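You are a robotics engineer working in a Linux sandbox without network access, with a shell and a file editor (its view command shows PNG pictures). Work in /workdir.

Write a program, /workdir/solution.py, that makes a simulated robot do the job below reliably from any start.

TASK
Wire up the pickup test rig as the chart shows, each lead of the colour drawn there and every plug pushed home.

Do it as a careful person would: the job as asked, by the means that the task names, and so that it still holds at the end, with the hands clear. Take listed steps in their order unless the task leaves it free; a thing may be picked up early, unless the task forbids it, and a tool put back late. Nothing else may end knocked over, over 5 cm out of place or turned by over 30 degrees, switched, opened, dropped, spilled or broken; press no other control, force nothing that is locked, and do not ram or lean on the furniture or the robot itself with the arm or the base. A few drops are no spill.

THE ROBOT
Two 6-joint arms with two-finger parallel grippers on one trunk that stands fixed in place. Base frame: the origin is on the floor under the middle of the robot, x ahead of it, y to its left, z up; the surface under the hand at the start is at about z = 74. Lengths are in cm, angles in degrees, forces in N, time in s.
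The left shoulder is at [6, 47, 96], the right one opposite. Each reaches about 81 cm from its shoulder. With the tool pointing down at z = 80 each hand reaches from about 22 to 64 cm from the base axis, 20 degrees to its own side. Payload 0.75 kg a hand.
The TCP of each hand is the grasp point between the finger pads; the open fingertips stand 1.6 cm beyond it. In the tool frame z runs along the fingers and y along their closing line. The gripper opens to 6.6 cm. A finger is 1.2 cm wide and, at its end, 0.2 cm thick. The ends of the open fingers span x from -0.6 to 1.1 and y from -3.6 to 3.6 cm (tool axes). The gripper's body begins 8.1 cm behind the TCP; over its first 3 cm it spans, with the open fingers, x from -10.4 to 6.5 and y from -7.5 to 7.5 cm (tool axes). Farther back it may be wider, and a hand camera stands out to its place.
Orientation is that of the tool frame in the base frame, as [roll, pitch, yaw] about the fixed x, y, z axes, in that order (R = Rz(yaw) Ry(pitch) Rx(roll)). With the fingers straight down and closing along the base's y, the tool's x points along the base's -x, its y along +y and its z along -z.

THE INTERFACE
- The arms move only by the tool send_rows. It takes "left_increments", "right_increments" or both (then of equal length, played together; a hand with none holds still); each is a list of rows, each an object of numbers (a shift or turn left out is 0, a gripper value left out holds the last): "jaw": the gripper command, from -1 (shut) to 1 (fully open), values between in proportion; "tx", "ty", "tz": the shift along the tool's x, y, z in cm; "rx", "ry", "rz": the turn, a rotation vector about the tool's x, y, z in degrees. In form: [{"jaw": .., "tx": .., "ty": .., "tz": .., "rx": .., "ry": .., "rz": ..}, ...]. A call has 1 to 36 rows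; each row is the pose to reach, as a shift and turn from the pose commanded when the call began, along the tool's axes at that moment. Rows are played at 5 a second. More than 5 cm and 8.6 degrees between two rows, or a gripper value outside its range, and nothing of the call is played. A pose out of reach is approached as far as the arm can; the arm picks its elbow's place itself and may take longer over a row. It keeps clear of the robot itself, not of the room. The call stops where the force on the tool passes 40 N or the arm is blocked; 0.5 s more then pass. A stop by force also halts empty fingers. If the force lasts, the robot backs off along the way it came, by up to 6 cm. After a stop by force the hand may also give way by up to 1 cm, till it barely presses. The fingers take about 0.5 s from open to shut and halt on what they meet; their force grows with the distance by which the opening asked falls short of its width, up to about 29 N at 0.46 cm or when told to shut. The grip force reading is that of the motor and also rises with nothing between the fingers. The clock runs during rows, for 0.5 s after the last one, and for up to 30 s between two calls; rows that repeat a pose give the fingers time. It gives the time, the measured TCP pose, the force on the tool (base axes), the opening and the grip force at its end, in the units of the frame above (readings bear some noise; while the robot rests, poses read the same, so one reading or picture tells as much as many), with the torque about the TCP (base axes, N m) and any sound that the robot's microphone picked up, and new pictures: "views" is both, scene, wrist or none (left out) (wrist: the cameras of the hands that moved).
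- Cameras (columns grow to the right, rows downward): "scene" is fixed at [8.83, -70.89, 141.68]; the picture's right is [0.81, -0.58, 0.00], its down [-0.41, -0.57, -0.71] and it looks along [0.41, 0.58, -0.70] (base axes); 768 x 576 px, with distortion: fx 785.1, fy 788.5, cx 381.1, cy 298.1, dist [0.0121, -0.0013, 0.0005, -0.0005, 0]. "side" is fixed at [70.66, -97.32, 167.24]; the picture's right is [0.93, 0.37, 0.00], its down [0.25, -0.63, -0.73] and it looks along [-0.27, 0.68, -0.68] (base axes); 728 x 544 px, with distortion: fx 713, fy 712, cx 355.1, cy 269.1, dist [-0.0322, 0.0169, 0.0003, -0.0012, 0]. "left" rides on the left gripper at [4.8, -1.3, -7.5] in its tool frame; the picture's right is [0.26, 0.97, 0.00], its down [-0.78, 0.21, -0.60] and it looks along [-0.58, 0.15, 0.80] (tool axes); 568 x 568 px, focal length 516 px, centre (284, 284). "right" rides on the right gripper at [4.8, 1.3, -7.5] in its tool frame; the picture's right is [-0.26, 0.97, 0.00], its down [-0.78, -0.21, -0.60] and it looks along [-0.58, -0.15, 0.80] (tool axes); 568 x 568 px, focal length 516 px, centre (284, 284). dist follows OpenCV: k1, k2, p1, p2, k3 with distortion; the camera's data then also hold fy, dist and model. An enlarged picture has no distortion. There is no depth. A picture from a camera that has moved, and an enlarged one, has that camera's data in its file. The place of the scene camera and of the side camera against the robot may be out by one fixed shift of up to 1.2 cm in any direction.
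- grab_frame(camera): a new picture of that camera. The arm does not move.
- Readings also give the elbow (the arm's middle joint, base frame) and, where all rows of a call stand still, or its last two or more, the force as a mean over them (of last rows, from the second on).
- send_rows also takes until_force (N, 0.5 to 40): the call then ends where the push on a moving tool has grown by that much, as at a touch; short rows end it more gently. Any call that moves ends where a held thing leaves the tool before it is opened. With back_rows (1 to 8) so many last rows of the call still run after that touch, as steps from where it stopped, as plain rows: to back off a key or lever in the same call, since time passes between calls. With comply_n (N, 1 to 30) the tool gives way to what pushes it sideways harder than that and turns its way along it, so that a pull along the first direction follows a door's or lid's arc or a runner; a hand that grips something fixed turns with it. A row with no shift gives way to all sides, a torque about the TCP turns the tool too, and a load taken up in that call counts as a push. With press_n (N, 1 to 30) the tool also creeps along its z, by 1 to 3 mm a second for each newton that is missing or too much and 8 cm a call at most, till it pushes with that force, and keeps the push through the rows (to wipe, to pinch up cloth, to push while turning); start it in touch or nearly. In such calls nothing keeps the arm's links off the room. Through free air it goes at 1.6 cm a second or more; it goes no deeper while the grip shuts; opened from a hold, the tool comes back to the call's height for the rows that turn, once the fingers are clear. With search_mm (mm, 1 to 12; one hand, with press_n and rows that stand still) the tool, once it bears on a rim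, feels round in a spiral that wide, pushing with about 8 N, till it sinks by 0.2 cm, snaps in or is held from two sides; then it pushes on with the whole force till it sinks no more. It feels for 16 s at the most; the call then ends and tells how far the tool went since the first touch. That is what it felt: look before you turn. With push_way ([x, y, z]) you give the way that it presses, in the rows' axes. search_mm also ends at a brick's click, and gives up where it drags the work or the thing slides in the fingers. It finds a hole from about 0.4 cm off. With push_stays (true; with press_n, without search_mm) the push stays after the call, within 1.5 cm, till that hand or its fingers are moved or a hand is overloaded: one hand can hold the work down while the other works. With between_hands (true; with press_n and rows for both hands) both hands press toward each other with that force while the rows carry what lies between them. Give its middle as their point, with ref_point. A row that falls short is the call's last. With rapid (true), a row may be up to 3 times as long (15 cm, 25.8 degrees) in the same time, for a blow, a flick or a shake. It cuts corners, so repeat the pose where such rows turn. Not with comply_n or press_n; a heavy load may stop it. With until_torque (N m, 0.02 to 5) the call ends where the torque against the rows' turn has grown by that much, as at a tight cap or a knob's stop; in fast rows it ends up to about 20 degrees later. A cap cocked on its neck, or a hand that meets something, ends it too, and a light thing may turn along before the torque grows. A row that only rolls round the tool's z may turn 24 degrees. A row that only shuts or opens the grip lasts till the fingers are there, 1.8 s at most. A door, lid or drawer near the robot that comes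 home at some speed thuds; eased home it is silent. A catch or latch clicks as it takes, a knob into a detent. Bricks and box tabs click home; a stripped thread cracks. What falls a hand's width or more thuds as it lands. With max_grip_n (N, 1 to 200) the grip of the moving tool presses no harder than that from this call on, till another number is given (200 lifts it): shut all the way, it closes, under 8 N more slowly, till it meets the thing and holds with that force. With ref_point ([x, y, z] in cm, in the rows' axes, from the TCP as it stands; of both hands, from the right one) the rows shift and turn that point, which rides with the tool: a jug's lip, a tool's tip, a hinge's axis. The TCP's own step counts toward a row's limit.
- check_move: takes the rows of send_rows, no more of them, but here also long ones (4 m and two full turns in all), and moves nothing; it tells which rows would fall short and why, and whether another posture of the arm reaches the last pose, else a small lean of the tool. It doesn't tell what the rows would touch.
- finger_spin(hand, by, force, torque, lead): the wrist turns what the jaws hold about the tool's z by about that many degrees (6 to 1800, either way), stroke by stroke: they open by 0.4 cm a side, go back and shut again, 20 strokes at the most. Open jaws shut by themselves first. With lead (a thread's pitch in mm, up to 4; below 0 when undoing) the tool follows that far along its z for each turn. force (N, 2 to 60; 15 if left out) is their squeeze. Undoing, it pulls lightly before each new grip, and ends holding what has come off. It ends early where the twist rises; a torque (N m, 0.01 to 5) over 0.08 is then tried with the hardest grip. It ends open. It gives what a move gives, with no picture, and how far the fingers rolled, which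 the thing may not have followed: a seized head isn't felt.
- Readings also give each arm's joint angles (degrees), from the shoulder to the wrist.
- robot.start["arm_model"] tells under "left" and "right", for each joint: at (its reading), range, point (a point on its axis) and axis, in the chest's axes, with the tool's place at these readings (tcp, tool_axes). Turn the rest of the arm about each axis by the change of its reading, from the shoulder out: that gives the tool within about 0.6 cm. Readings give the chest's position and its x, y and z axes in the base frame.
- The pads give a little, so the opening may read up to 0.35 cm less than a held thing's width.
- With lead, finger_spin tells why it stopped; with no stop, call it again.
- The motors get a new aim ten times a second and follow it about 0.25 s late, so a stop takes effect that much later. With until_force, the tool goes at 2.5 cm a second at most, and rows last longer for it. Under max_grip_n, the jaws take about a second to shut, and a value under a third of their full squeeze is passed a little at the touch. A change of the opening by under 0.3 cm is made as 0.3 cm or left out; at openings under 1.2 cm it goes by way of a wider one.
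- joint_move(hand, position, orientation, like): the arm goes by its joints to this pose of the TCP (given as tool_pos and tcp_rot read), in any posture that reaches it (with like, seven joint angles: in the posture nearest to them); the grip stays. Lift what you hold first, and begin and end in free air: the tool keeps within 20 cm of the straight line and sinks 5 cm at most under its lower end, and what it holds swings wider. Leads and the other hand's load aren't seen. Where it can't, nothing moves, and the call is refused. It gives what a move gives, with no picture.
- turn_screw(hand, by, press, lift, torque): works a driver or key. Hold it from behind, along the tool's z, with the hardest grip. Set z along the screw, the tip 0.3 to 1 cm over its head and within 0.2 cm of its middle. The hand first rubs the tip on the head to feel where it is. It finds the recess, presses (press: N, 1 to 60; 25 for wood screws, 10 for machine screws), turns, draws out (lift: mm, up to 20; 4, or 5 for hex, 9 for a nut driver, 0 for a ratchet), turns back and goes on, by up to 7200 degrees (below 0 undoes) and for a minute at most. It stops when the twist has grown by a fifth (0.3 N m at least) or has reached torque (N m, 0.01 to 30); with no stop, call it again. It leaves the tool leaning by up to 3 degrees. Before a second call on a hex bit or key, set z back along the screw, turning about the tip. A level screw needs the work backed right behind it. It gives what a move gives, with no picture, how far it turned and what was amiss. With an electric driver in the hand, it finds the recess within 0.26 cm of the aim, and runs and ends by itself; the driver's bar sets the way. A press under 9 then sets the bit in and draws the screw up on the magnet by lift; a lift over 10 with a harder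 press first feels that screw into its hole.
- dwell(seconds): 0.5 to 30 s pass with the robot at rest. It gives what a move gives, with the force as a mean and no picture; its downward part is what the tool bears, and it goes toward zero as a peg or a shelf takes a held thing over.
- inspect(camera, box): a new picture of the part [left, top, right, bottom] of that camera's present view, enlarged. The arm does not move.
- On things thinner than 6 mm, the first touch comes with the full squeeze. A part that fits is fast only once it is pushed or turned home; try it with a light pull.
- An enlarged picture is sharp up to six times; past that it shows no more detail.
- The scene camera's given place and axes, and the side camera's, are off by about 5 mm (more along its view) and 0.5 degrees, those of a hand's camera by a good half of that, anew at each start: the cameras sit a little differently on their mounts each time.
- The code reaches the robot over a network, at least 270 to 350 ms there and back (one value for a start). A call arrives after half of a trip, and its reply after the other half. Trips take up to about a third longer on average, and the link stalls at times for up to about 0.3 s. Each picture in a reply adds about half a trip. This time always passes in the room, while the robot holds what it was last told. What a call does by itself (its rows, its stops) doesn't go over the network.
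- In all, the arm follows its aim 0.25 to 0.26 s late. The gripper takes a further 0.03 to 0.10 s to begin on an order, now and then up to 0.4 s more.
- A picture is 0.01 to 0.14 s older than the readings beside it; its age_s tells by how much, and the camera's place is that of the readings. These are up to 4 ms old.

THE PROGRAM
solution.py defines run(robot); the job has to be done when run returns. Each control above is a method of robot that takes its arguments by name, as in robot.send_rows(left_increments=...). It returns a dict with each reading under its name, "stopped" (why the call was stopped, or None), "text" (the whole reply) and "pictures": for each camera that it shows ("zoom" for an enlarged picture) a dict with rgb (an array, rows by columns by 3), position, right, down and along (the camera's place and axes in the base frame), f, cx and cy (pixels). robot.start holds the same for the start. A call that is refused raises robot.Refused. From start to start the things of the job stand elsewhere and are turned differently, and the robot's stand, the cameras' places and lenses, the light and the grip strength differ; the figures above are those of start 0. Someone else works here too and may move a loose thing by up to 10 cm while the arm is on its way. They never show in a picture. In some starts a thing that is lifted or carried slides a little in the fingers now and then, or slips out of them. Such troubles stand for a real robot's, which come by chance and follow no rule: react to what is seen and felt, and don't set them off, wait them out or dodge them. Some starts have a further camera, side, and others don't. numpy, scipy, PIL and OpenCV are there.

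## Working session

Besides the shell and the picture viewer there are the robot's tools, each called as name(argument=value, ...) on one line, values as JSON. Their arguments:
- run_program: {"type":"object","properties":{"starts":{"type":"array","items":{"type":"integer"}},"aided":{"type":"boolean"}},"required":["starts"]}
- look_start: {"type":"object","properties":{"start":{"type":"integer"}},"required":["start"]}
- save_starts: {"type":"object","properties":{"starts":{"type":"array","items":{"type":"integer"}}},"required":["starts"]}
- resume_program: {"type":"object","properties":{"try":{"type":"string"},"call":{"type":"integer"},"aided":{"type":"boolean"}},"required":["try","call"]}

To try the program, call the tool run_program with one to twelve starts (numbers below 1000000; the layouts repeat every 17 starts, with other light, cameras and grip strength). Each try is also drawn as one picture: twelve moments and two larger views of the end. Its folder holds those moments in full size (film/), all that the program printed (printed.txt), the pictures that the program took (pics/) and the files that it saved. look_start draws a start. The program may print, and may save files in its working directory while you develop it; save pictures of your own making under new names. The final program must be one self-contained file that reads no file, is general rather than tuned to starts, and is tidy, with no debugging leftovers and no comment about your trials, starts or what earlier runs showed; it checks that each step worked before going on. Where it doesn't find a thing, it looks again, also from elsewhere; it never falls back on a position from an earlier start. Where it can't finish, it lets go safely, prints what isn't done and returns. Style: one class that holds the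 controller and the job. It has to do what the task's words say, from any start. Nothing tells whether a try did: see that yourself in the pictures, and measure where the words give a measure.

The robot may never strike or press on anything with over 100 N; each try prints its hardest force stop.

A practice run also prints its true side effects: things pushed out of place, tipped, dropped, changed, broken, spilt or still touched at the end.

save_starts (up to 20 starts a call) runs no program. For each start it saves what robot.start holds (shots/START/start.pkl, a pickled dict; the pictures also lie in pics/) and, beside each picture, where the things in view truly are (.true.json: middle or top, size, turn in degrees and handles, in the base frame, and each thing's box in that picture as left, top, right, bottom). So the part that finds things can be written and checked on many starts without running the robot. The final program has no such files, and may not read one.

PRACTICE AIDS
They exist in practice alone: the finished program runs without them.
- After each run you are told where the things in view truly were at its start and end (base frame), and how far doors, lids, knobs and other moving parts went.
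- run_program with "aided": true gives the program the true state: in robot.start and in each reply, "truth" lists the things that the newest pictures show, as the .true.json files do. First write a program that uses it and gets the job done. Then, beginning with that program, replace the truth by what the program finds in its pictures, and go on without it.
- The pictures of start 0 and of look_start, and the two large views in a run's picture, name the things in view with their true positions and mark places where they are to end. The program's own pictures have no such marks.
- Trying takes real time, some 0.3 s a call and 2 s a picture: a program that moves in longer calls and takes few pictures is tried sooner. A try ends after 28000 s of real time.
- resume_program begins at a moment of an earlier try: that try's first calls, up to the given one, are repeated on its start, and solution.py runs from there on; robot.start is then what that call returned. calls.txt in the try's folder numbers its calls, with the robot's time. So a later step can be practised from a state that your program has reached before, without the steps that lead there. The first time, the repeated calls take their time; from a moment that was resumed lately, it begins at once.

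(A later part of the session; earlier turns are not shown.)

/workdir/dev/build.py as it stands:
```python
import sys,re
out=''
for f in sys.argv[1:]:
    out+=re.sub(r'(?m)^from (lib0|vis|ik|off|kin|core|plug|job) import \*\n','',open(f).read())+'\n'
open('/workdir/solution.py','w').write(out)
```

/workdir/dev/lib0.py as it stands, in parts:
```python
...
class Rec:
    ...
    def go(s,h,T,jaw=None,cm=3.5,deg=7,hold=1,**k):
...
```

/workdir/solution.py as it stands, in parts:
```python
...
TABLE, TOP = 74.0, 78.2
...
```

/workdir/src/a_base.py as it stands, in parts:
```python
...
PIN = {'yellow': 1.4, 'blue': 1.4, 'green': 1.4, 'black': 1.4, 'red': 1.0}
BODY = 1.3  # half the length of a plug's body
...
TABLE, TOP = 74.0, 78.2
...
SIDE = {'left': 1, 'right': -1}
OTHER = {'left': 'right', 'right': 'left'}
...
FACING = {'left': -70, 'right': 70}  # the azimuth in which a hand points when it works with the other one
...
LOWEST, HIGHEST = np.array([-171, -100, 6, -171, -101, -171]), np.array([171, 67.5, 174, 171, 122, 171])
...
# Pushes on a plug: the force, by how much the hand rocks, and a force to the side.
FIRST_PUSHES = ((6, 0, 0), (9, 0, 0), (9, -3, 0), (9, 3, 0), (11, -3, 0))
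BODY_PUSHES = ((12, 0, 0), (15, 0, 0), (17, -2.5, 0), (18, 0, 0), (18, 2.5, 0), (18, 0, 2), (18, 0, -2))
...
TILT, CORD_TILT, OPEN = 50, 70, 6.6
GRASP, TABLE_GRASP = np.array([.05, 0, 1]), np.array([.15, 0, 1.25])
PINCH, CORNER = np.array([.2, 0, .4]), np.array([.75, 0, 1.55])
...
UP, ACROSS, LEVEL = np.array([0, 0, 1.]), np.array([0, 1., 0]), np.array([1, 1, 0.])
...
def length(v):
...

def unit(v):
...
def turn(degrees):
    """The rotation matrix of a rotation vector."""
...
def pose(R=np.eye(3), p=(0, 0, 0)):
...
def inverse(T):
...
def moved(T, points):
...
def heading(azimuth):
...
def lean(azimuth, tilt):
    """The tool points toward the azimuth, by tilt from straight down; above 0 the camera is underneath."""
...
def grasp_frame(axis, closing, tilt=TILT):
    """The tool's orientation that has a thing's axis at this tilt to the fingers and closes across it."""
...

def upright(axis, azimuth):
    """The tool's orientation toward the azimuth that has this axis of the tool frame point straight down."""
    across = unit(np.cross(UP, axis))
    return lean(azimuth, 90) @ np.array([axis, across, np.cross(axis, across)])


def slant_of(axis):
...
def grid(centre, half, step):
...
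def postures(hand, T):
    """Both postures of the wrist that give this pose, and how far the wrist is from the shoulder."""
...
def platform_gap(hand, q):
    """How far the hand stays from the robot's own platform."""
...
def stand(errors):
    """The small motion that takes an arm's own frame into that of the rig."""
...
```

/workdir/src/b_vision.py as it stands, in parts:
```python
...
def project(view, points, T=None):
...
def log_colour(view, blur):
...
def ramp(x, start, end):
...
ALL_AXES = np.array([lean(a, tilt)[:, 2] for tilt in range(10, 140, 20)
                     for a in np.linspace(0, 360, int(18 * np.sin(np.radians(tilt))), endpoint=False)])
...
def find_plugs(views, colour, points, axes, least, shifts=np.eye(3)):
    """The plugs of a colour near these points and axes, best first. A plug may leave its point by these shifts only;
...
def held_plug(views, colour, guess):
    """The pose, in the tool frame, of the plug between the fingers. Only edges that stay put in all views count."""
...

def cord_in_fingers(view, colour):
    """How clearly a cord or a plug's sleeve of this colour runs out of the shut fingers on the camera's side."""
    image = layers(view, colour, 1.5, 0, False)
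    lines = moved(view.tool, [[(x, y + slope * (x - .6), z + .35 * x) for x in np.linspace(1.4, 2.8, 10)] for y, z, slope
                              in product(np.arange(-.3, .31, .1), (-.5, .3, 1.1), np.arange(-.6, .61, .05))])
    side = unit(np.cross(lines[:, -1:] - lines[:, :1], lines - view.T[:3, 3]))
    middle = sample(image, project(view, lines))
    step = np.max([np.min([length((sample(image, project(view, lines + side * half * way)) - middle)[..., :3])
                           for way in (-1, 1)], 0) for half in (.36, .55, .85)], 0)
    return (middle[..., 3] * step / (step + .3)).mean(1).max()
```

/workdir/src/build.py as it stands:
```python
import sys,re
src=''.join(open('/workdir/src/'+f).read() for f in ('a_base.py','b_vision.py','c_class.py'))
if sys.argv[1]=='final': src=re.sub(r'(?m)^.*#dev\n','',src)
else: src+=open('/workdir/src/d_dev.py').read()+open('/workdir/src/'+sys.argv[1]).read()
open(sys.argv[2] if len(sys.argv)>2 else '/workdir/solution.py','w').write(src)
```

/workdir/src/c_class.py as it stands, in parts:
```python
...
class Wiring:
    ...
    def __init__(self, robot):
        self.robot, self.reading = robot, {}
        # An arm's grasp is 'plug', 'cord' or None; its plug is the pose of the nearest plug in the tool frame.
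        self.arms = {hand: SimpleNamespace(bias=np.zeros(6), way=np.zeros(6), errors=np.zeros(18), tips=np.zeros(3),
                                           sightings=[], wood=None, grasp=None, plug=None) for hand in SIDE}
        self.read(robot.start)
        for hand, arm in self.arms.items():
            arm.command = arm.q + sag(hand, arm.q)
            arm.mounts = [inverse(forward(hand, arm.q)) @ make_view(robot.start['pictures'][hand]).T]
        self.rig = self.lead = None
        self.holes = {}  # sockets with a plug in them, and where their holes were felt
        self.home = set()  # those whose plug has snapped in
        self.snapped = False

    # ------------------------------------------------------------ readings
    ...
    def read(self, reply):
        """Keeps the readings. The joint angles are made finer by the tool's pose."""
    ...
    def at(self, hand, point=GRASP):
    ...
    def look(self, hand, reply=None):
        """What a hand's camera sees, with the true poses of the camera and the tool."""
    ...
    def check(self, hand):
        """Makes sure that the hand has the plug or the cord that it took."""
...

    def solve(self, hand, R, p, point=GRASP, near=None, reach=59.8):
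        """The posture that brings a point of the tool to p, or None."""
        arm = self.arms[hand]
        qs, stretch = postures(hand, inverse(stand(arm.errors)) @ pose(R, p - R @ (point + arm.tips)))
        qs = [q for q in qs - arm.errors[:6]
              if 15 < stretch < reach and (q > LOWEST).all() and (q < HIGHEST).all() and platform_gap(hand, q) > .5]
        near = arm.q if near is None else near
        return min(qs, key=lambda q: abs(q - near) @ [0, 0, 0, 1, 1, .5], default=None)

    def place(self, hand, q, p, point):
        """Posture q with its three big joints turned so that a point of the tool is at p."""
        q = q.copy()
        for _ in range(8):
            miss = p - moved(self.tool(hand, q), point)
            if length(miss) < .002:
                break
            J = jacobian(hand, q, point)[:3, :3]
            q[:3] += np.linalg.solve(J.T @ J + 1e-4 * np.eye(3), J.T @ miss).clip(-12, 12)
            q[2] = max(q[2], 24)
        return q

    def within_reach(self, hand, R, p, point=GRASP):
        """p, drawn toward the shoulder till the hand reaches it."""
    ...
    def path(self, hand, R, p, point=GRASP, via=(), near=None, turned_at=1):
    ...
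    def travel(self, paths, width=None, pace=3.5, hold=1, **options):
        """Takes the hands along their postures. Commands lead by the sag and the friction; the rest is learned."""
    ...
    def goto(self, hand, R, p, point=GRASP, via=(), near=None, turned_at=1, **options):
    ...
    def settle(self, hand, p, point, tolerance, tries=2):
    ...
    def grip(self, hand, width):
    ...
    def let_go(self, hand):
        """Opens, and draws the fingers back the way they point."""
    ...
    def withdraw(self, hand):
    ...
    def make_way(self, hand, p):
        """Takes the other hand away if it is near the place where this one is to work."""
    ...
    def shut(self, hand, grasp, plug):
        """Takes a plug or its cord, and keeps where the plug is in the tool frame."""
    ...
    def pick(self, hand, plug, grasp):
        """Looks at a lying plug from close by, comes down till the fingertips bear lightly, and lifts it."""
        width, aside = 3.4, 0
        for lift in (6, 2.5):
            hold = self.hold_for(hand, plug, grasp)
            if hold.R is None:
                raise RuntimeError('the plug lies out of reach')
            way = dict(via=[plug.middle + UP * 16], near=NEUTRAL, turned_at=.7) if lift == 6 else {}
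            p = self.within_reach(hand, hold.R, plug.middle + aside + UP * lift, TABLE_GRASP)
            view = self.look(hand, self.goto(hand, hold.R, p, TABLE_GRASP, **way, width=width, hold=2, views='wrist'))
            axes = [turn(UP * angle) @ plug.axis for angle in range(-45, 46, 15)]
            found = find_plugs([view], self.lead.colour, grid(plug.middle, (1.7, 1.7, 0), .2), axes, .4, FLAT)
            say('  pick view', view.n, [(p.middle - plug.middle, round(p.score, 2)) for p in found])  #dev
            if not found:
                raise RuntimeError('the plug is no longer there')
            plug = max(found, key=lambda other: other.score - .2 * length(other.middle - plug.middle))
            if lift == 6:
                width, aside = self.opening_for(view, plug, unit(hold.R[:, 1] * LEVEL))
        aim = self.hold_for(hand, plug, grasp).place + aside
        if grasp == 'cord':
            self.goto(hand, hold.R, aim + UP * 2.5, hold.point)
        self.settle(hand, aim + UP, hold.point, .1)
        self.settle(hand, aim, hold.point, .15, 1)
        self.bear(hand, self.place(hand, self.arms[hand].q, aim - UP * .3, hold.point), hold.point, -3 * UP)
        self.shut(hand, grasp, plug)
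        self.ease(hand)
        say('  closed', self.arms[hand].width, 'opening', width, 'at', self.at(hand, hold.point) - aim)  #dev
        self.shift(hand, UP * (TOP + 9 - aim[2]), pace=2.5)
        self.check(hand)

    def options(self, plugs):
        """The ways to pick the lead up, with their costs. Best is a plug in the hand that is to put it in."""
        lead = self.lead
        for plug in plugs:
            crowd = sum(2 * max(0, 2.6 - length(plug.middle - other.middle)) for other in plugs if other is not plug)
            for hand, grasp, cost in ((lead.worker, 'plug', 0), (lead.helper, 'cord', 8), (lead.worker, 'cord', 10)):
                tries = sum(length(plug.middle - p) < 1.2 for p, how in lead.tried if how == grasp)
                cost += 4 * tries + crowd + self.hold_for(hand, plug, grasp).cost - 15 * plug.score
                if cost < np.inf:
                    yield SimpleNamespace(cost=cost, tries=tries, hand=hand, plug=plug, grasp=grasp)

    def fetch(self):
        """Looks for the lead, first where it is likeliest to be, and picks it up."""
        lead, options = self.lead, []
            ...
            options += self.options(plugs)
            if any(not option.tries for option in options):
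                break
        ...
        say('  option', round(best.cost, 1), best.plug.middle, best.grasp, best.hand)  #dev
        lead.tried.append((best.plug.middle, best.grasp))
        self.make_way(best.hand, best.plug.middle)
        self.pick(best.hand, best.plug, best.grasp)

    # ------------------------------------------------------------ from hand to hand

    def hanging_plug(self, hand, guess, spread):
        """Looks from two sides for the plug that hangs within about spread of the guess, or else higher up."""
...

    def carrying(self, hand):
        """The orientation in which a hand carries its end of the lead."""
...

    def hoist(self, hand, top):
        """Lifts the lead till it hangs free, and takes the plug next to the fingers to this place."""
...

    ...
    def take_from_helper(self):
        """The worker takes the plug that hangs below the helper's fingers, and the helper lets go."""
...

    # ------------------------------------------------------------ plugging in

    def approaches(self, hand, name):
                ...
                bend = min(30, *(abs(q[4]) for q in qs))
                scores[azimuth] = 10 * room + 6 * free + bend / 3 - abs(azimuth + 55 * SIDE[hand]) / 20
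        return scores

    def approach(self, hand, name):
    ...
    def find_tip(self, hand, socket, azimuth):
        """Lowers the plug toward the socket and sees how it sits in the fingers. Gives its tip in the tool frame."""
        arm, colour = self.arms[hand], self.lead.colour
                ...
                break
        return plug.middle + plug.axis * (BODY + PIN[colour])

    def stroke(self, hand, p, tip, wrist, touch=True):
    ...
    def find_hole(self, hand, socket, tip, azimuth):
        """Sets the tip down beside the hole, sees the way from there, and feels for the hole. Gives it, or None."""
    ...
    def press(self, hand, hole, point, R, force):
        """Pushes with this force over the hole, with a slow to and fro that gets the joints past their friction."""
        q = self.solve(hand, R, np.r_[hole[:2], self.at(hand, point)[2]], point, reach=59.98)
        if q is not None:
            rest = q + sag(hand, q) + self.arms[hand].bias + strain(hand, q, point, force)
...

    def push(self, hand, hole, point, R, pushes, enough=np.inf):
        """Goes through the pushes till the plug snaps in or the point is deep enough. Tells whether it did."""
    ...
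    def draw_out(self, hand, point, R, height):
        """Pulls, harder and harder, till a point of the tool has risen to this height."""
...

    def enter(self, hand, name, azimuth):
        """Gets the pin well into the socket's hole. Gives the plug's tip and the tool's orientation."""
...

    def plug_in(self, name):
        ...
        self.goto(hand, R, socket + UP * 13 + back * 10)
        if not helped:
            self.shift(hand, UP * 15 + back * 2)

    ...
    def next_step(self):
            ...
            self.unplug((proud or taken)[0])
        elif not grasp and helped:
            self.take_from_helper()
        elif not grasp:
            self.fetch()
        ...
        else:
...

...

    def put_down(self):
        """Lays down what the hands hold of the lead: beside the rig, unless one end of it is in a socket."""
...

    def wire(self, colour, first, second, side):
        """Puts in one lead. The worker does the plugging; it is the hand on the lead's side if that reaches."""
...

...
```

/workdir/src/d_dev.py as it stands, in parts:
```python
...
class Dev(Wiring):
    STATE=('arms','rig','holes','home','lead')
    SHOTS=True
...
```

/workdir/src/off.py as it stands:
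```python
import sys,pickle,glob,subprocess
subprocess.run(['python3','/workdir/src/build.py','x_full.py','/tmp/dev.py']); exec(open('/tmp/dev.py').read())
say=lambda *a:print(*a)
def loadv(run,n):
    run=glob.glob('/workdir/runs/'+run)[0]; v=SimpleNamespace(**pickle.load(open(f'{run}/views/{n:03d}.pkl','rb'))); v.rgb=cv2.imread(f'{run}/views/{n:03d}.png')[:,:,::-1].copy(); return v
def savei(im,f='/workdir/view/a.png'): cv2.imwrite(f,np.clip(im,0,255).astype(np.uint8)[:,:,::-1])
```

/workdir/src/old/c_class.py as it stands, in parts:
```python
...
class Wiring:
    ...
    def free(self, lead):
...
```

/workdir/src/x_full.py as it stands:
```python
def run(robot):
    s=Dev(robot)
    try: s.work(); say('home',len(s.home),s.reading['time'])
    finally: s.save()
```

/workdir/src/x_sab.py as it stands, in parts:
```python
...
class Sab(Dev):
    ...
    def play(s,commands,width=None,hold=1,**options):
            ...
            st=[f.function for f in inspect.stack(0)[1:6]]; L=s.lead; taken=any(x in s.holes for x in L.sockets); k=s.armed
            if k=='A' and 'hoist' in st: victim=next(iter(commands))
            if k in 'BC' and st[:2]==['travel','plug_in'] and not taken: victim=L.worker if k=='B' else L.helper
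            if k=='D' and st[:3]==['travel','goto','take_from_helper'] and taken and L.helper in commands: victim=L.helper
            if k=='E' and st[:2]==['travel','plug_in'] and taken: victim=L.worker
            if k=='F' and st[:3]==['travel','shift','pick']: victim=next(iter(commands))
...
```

```bash
cd /workdir/src; cp c_class.py old/c_class_v34.py; cp b_vision.py old/b_vision_v34.py; cp a_base.py old/a_base_v34.py; python3 - <<'E'
import re
s=open('c_class.py').read()
def rep(a,b):
    global s
    assert s.count(a)==1,(s.count(a),a)
    s=s.replace(a,b)
def span(a,b,new):
    global s
    i=s.index(a); j=s.index(b,i); s=s[:i]+new+s[j:]

span("    def solve(self","    def place(self",'''    def solve(self, hand, R, p, point=GRASP, near=None, reach=59.8, gap=.5):
        """The posture that brings a point of the tool to p, or None."""
        arm = self.arms[hand]
        qs, stretch = postures(hand, inverse(stand(arm.errors)) @ pose(R, p - R @ (point + arm.tips)))
        qs = [q for q in qs - arm.errors[:6] if 15 < stretch < reach and (q > LOWEST).all() and (q < HIGHEST).all()]
        near = arm.q if near is None else near
        q = min(qs, key=lambda q: abs(q - near) @ [0, 0, 0, 1, 1, .5], default=None)
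        return q if qs and platform_gap(hand, q) > gap else None

''')
rep("point, reach=59.98)\n        if q is not None:","point, reach=59.98, gap=-2)\n        if q is not None and abs(q - self.arms[hand].q).max() < 25:")
rep("abs(azimuth + 55 * SIDE[hand]) / 20","abs(azimuth - FACING[hand]) / 15")

span("    def hanging_plug(self","    def carrying(self",'''    def plugs_in_air(self, hand, aim, spread, ceiling):
        """Looks from two sides for plugs that hang within about spread of the aim."""
        views = []
        for azimuth in (-42 * SIDE[hand], -78 * SIDE[hand]):
            R = lean(azimuth, TILT)
            p = self.within_reach(hand, R, aim - heading(azimuth) * (4 + 1.35 * spread))
            views.append(self.look(hand, self.goto(hand, R, p, width=OPEN, hold=3, views='wrist')))
        points = grid(aim, (spread + 1, spread + 1, spread), .3)
        axes = [-UP] + [axis for axis in ALL_AXES if 20 < slant_of(axis) < 100]
        plugs = find_plugs(views, self.lead.colour, points[(points[:, 2] > TOP + 3) & (points[:, 2] < ceiling)], axes, .45)
        say('  hanging', [v.n for v in views], [(p.middle - aim, p.axis, round(p.score, 2)) for p in plugs])  #dev
        return plugs

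    def hanging_plug(self, hand, guess, spread, ceiling):
        """Finds the plug that hangs near the guess, in ever wider searches. An odd find gets a closer look."""
        for more in (0, 3, 6):
            plugs = self.plugs_in_air(hand, guess + UP * more / 3, spread + more, ceiling)
            if plugs and spread + more > 3 and (more or hand == self.lead.worker or slant_of(plugs[0].axis) > 15):
                plugs = self.plugs_in_air(hand, plugs[0].middle, 3, ceiling)
            if plugs:
                return plugs[0]
        raise RuntimeError('no plug hangs there')

''')

span("    def hoist(self","    # ------------------------------------------------------------ plugging in",'''    def dangle(self, hand):
        """A hand lifts the lead by one end till it hangs free. Gives the plug that the other hand sees at the lower
        end."""
        arm = self.arms[hand]
        top = np.array([self.rig[0] - 7, 5 * SIDE[hand], 121 if arm.grasp == 'plug' else 114])
        p = self.at(hand, arm.plug.middle)
        via = [(*p[:2], max(p[2], 100)), (min(p[0], self.rig[0] + 6), p[1], max(p[2], top[2] - 4))]
        self.lead.carried = True
        self.goto(hand, self.carrying(hand), top, arm.plug.middle, via)
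        self.check(hand)
        return self.hanging_plug(OTHER[hand], np.array([top[0] + 4, 3.5 * SIDE[hand], 100]), 6, top[2] - 4)

    def side_for(self, hand, p, point, axis, frame):
        """The azimuth to come from to p, with the orientation that frame gives for it. A plug that hangs aslant is
        to point to one side."""
        azimuths = FACING[hand] + np.arange(-50, 91, 10) * SIDE[hand]
        for azimuth in sorted(azimuths, key=lambda a: max(abs(axis @ heading(a)), .2) + abs(a - FACING[hand]) / 300):
            if all(self.solve(hand, frame(azimuth), p - heading(azimuth) * back, point) is not None for back in (0, 7)):
                return azimuth
        return FACING[hand]

    def hand_cord(self):
        """The worker lifts the lead by one end, and the helper pinches the cord above the other plug. A plug that
        hangs aslant has a kink in its cord, and is pinched above that."""
        helper, plug = self.lead.helper, self.dangle(self.lead.worker)
        kink = ramp(slant_of(plug.axis), 15, 45)
        p, point = plug.middle - plug.axis * 4.3 + UP * (1.2 + 1.8 * kink), PINCH - UP * .7 * kink
        azimuth = self.side_for(helper, p, point, plug.axis, partial(lean, tilt=CORD_TILT))
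        R, ahead = lean(azimuth, CORD_TILT), heading(azimuth)
        say('  pinch', p, 'kink', kink, 'azimuth', azimuth)  #dev
        self.goto(helper, R, p - ahead * (4 + 3 * kink), point)
        self.goto(helper, R, p, point, pace=2)
        self.settle(helper, p, point, .3)
        self.shut(helper, 'cord', plug)
        back = -heading(FACING[helper])
        self.goto(helper, self.carrying(helper), p + back * 7 + UP * 8, PINCH, [p + back * 6], hold=2)
        self.check(helper)

    def take(self, plug, azimuth):
        """The worker takes a hanging plug. Its body holds well only by its flats, so fingers that meet its corners
        come again from another side."""
        worker, aim = self.lead.worker, plug.middle - plug.axis * .1
        for swivel in (-22, 22, 0):
            way = azimuth + swivel * SIDE[worker]
            R = taking(plug.axis, way)
            if swivel and self.solve(worker, R, aim) is None:
                continue
            self.grip(worker, 3.6)
            self.goto(worker, R, aim - heading(way) * 3.5)
            self.goto(worker, R, aim, pace=1.5)
            self.settle(worker, aim, GRASP, .15)
            self.shut(worker, 'plug', plug)
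            say('  take', swivel, self.arms[worker].width, self.look(worker).n)  #dev
            if self.arms[worker].width < .8 or 1.03 < self.arms[worker].width < 1.15:
                break
        self.check(worker)

    def take_first(self):
        """The helper lifts the lead by its cord, and the worker takes the plug at the lower end."""
        worker, helper = self.lead.worker, self.lead.helper
        self.make_way(helper, np.r_[self.rig[0], 0, TOP])
        plug = self.dangle(helper)
        self.take(plug, self.side_for(worker, plug.middle, GRASP, plug.axis, partial(taking, plug.axis)))

    def take_second(self, hole):
        """The worker takes the plug that hangs right below the helper's fingers, and the helper lets go."""
        worker, helper, arm = self.lead.worker, self.lead.helper, self.arms[self.lead.helper]
        for _ in range(2):
            R = upright(arm.plug.axis, FACING[helper])
            p = self.within_reach(helper, R, hole + (-7, 0, 13), arm.plug.middle)
            self.goto(helper, R, p, arm.plug.middle)
            self.check(helper)
            plug = self.hanging_plug(worker, p, 3, p[2] + 9)
            if slant_of(plug.axis) < 18:
                break
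            tool = self.tool(helper)
            arm.plug = SimpleNamespace(middle=moved(inverse(tool), plug.middle), axis=plug.axis @ tool[:3, :3])
        self.take(plug, FACING[worker])
        self.let_go(helper)

    def let_down(self):
        """The worker lets go of its end of the lead, about where that will hang from the helper."""
        paths = {}
        with suppress(RuntimeError):
            for hand, z, rise in ((self.lead.helper, 110, 5), (self.lead.worker, 101, 5)):
                plug = self.arms[hand].plug
                p = np.array([self.rig[0] - 7, 4.5 * SIDE[hand], z])
                via = [self.at(hand, plug.middle) + UP * rise]
                paths[hand] = self.path(hand, self.carrying(hand), p, plug.middle, via)
            self.travel(paths, pace=2.5)
        self.let_go(self.lead.worker)

''')

rep('''            self.check(hand)
            plug = held_plug(views[::-1], colour, before)
''','''            self.check(hand)
            plug = held_plug(views[::-1], colour, before)
''')
rep("        return plug.middle + plug.axis * (BODY + PIN[colour])\n","        return plug.middle + plug.axis * (BODY + PIN[colour]), views[-1]\n")
rep('"""Lowers the plug toward the socket and sees how it sits in the fingers. Gives its tip in the tool frame."""',
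    '"""Lowers the plug toward the socket and sees how it sits in the fingers. Gives its tip in the tool frame,\n        and the last view."""')

span("    def enter(self","        self.snapped = False\n        tip, R = self.enter",'''    def begin(self, hand, hole, tip, R, view):
        """Pushes lightly. Tells whether the pin went into the hole, rather than the plug through the fingers."""
        for force, rock in FIRST_PUSHES:
            self.push(hand, hole, tip, R, [(force, rock, 0)])
            shift = 0 if self.snapped else plug_shift(view, self.look(hand), self.arms[hand].plug)
            say('   shift', shift, self.nview)  #dev
            if shift > 5:
                break
            if self.snapped or hole[2] - self.at(hand, tip)[2] > PIN[self.lead.colour] - .8:
                return True
        return False

    def enter(self, hand, name, azimuth):
        """Gets the pin well into the socket's hole. Gives the plug's tip and the tool's orientation. What the hole
        is off along the camera's line of sight is an error of the tip, which the camera can't tell."""
        socket = self.socket(name)
        for _ in range(3):
            tip, view = self.find_tip(hand, socket, azimuth)
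            hole = self.find_hole(hand, socket, tip, azimuth)
            if hole is None:
                say('  NO ENTRY')  #dev
                self.shift(hand, UP * 3)
                continue
            R, sight = self.tool(hand)[:3, :3], unit(tip - view.mount[:3, 3])
            error = sight * ((hole - socket) @ R @ sight)
            self.holes[name], tip = hole - R @ error, tip - error
            if self.begin(hand, self.holes[name], tip, R, view):
                return tip, R
            say('  SHALLOW')  #dev
            self.draw_out(hand, tip, R, self.holes[name][2] + .2)
            del self.holes[name]
        self.lead.askew = True
        raise RuntimeError(f'the plug does not go into {name}')

    def carry(self, socket, azimuth):
        """The worker takes its plug to above the socket. With the first plug the helper keeps the rest of the lead
        out of the way; the second one goes round, so that its cord trails straight back to the first."""
        lead, hand, helper = self.lead, self.lead.worker, self.lead.helper
        done = [self.holes[name] for name in lead.sockets if name in self.holes]
        via = [done[0] + (0, 16 * SIDE[hand], 12), socket + UP * 12] if done else [socket + UP * 24]
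        paths = {hand: self.path(hand, upright(self.arms[hand].plug.axis, azimuth), socket + UP * 7, via=via)}
        if not done:
            R = self.carrying(helper)
            p = self.within_reach(helper, R, socket + heading(-105 * SIDE[hand]) * 9 + UP * 19, PINCH)
            paths[helper] = self.path(helper, R, p, PINCH, [p + UP * 10])
        lead.askew = not done
        self.travel(paths)
        say('  carried', self.at(hand) - socket - UP * 7, [self.reading[h + '_contact_force'] for h in paths])  #dev
        if length(self.at(hand) - socket - UP * 7) > 2:
            raise RuntimeError('the cord is caught')
        lead.askew = False
        if not done:
            self.check(helper)

    def plug_in(self, name):
        """The worker puts its plug into this socket and pushes it home."""
        hand, socket = self.lead.worker, self.socket(name)
        azimuth = self.approach(hand, name)
        self.carry(socket, azimuth)
''')
rep("        if not helped:\n            self.shift(hand, UP * 15 + back * 2)","        if not self.arms[self.lead.helper].grasp:\n            self.shift(hand, UP * 15 + back * 2)")
rep('''        elif not grasp and helped:
            self.take_from_helper()
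''','''        elif not grasp and taken:
            self.take_second(self.holes[taken[0]])
        elif not grasp and helped:
            self.take_first()
''')
rep("            if any(not option.tries for option in options):","            if any(not option.tries and option.plug.score > .56 for option in options):")
rep("if how == grasp)","if how in (grasp, None))")
rep("            if not found:\n","            if not found:\n                self.lead.tried.append((plug.middle, None))\n")
open('c_class.py','w').write(s)

s=open('a_base.py').read()
rep("FIRST_PUSHES = ((6, 0, 0), (9, 0, 0), (9, -3, 0), (9, 3, 0), (11, -3, 0))","FIRST_PUSHES = ((6, 0), (9, 0), (9, -3), (9, 3), (11, -3))")
rep("def upright(axis, azimuth):",'''def taking(axis, azimuth):
    """The tool's orientation toward the azimuth in which it takes a hanging plug with this axis."""
    return grasp_frame(axis, heading(azimuth + 90))


def upright(axis, azimuth):''')
open('a_base.py','w').write(s)

s=open('b_vision.py').read()
rep("def cord_in_fingers(",'''def plug_shift(before, after, plug):
    """By how many pixels the rear end of a held plug has moved up or down between two views."""
    place = tuple(project(before, moved(before.tool, plug.middle - plug.axis * BODY)))
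    template, window = (cv2.getRectSubPix(log_colour(view, 1), size, place)
                        for view, size in ((before, (44, 28)), (after, (64, 88))))
    return abs(cv2.matchTemplate(window, template, cv2.TM_CCOEFF_NORMED).max(1).argmax() - 30)


def cord_in_fingers(''')
open('b_vision.py','w').write(s)
s=open('x_sab.py').read()
rep("'hoist' in st","st[:3]==['travel','goto','dangle']")
rep("st[:2]==['travel','plug_in'] and not taken","st[:2]==['travel','carry'] and not taken")
rep("st[:2]==['travel','plug_in'] and taken","st[:2]==['travel','carry'] and taken")
rep("'take_from_helper'","'take_second'")
open('x_sab.py','w').write(s)
E
cat > /tmp/t.py <<'E'
exec(open('/workdir/src/off.py').read())
a=loadv('034_start6',20); b=loadv('034_start6',21)
print(plug_shift(a,b,SimpleNamespace(middle=GRASP,axis=turn(ACROSS*50)@UP)))
E
python3 /tmp/t.py; sed -i "s/if l.startswith('=='): out+=' |'+re.search(r\"colour='(\\\\w+)'\",l).group(1)\[:3\]/if l.startswith('=='): out+=' |'+re.search('yellow|blue|green|black|red',l).group(0)[:3]/" ../summ.py; grep -n "'=='" ../summ.py
```

```text
27
5:        if l.startswith('=='): out+=' |'+re.search('yellow|blue|green|black|red',l).group(0)[:3]
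```

```bash
cd /workdir/src; python3 - <<'E'
s=open('c_class.py').read()
def rep(a,b):
    global s
    assert s.count(a)==1,(s.count(a),a)
    s=s.replace(a,b)
def span(a,b,new):
    global s
    i=s.index(a); j=s.index(b,i); s=s[:i]+new+s[j:]
span("    def put_down(self","    def wire(self",'''    def lay(self, hand):
        """Lays the lead that hangs from this hand out beside the rig, where one has been taken away."""
        x, y, z = self.lanes.get(hand, self.rig[0]), self.rig[1], self.at(hand)[2]
        R, far, near = lean(FACING[hand], 30), y + 36 * SIDE[hand], y + 24 * SIDE[hand]
        low = self.within_reach(hand, R, np.array([x, near, TABLE + 3]))
        self.goto(hand, R, low, via=[(x, far, z), (x, far, TABLE + 22)], turned_at=.5)

    def put_down(self):
        """Lets go of the lead close above the table, or above the rig if one end of it is in a socket."""
        lead = self.lead
        loose, lead.carried = not any(name in self.holes for name in lead.sockets), False
        with suppress(RuntimeError, self.robot.Refused):
            if loose and all(arm.grasp for arm in self.arms.values()):
                self.let_down()
        for hand, arm in self.arms.items():
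            with suppress(RuntimeError, self.robot.Refused):
                if arm.grasp and loose:
                    self.lay(hand)
                elif arm.grasp:
                    self.shift(hand, UP * (TOP + 8 - self.at(hand)[2]))
            with suppress(RuntimeError, self.robot.Refused):
                self.withdraw(hand)

''')
rep("        lead.tried.append((best.plug.middle, best.grasp))\n","        lead.tried.append((best.plug.middle, best.grasp))\n        if len(lead.tried) == 1:\n            self.lanes[best.hand] = best.plug.middle[0]\n")
rep("        self.snapped = False\n\n    # ---","        self.lanes = {}  # for each hand, the x at which it last took a lead off the table\n        self.snapped = False\n\n    # ---")
open('c_class.py','w').write(s)
E
sed -i "s/STATE=('arms','rig','holes','home','lead')/STATE=('arms','rig','holes','home','lead','lanes')/" d_dev.py; python3 build.py x_full.py && python3 -m pyflakes ../solution.py 2>&1 | head
```

```text
python3.13: No module named pyflakes
```

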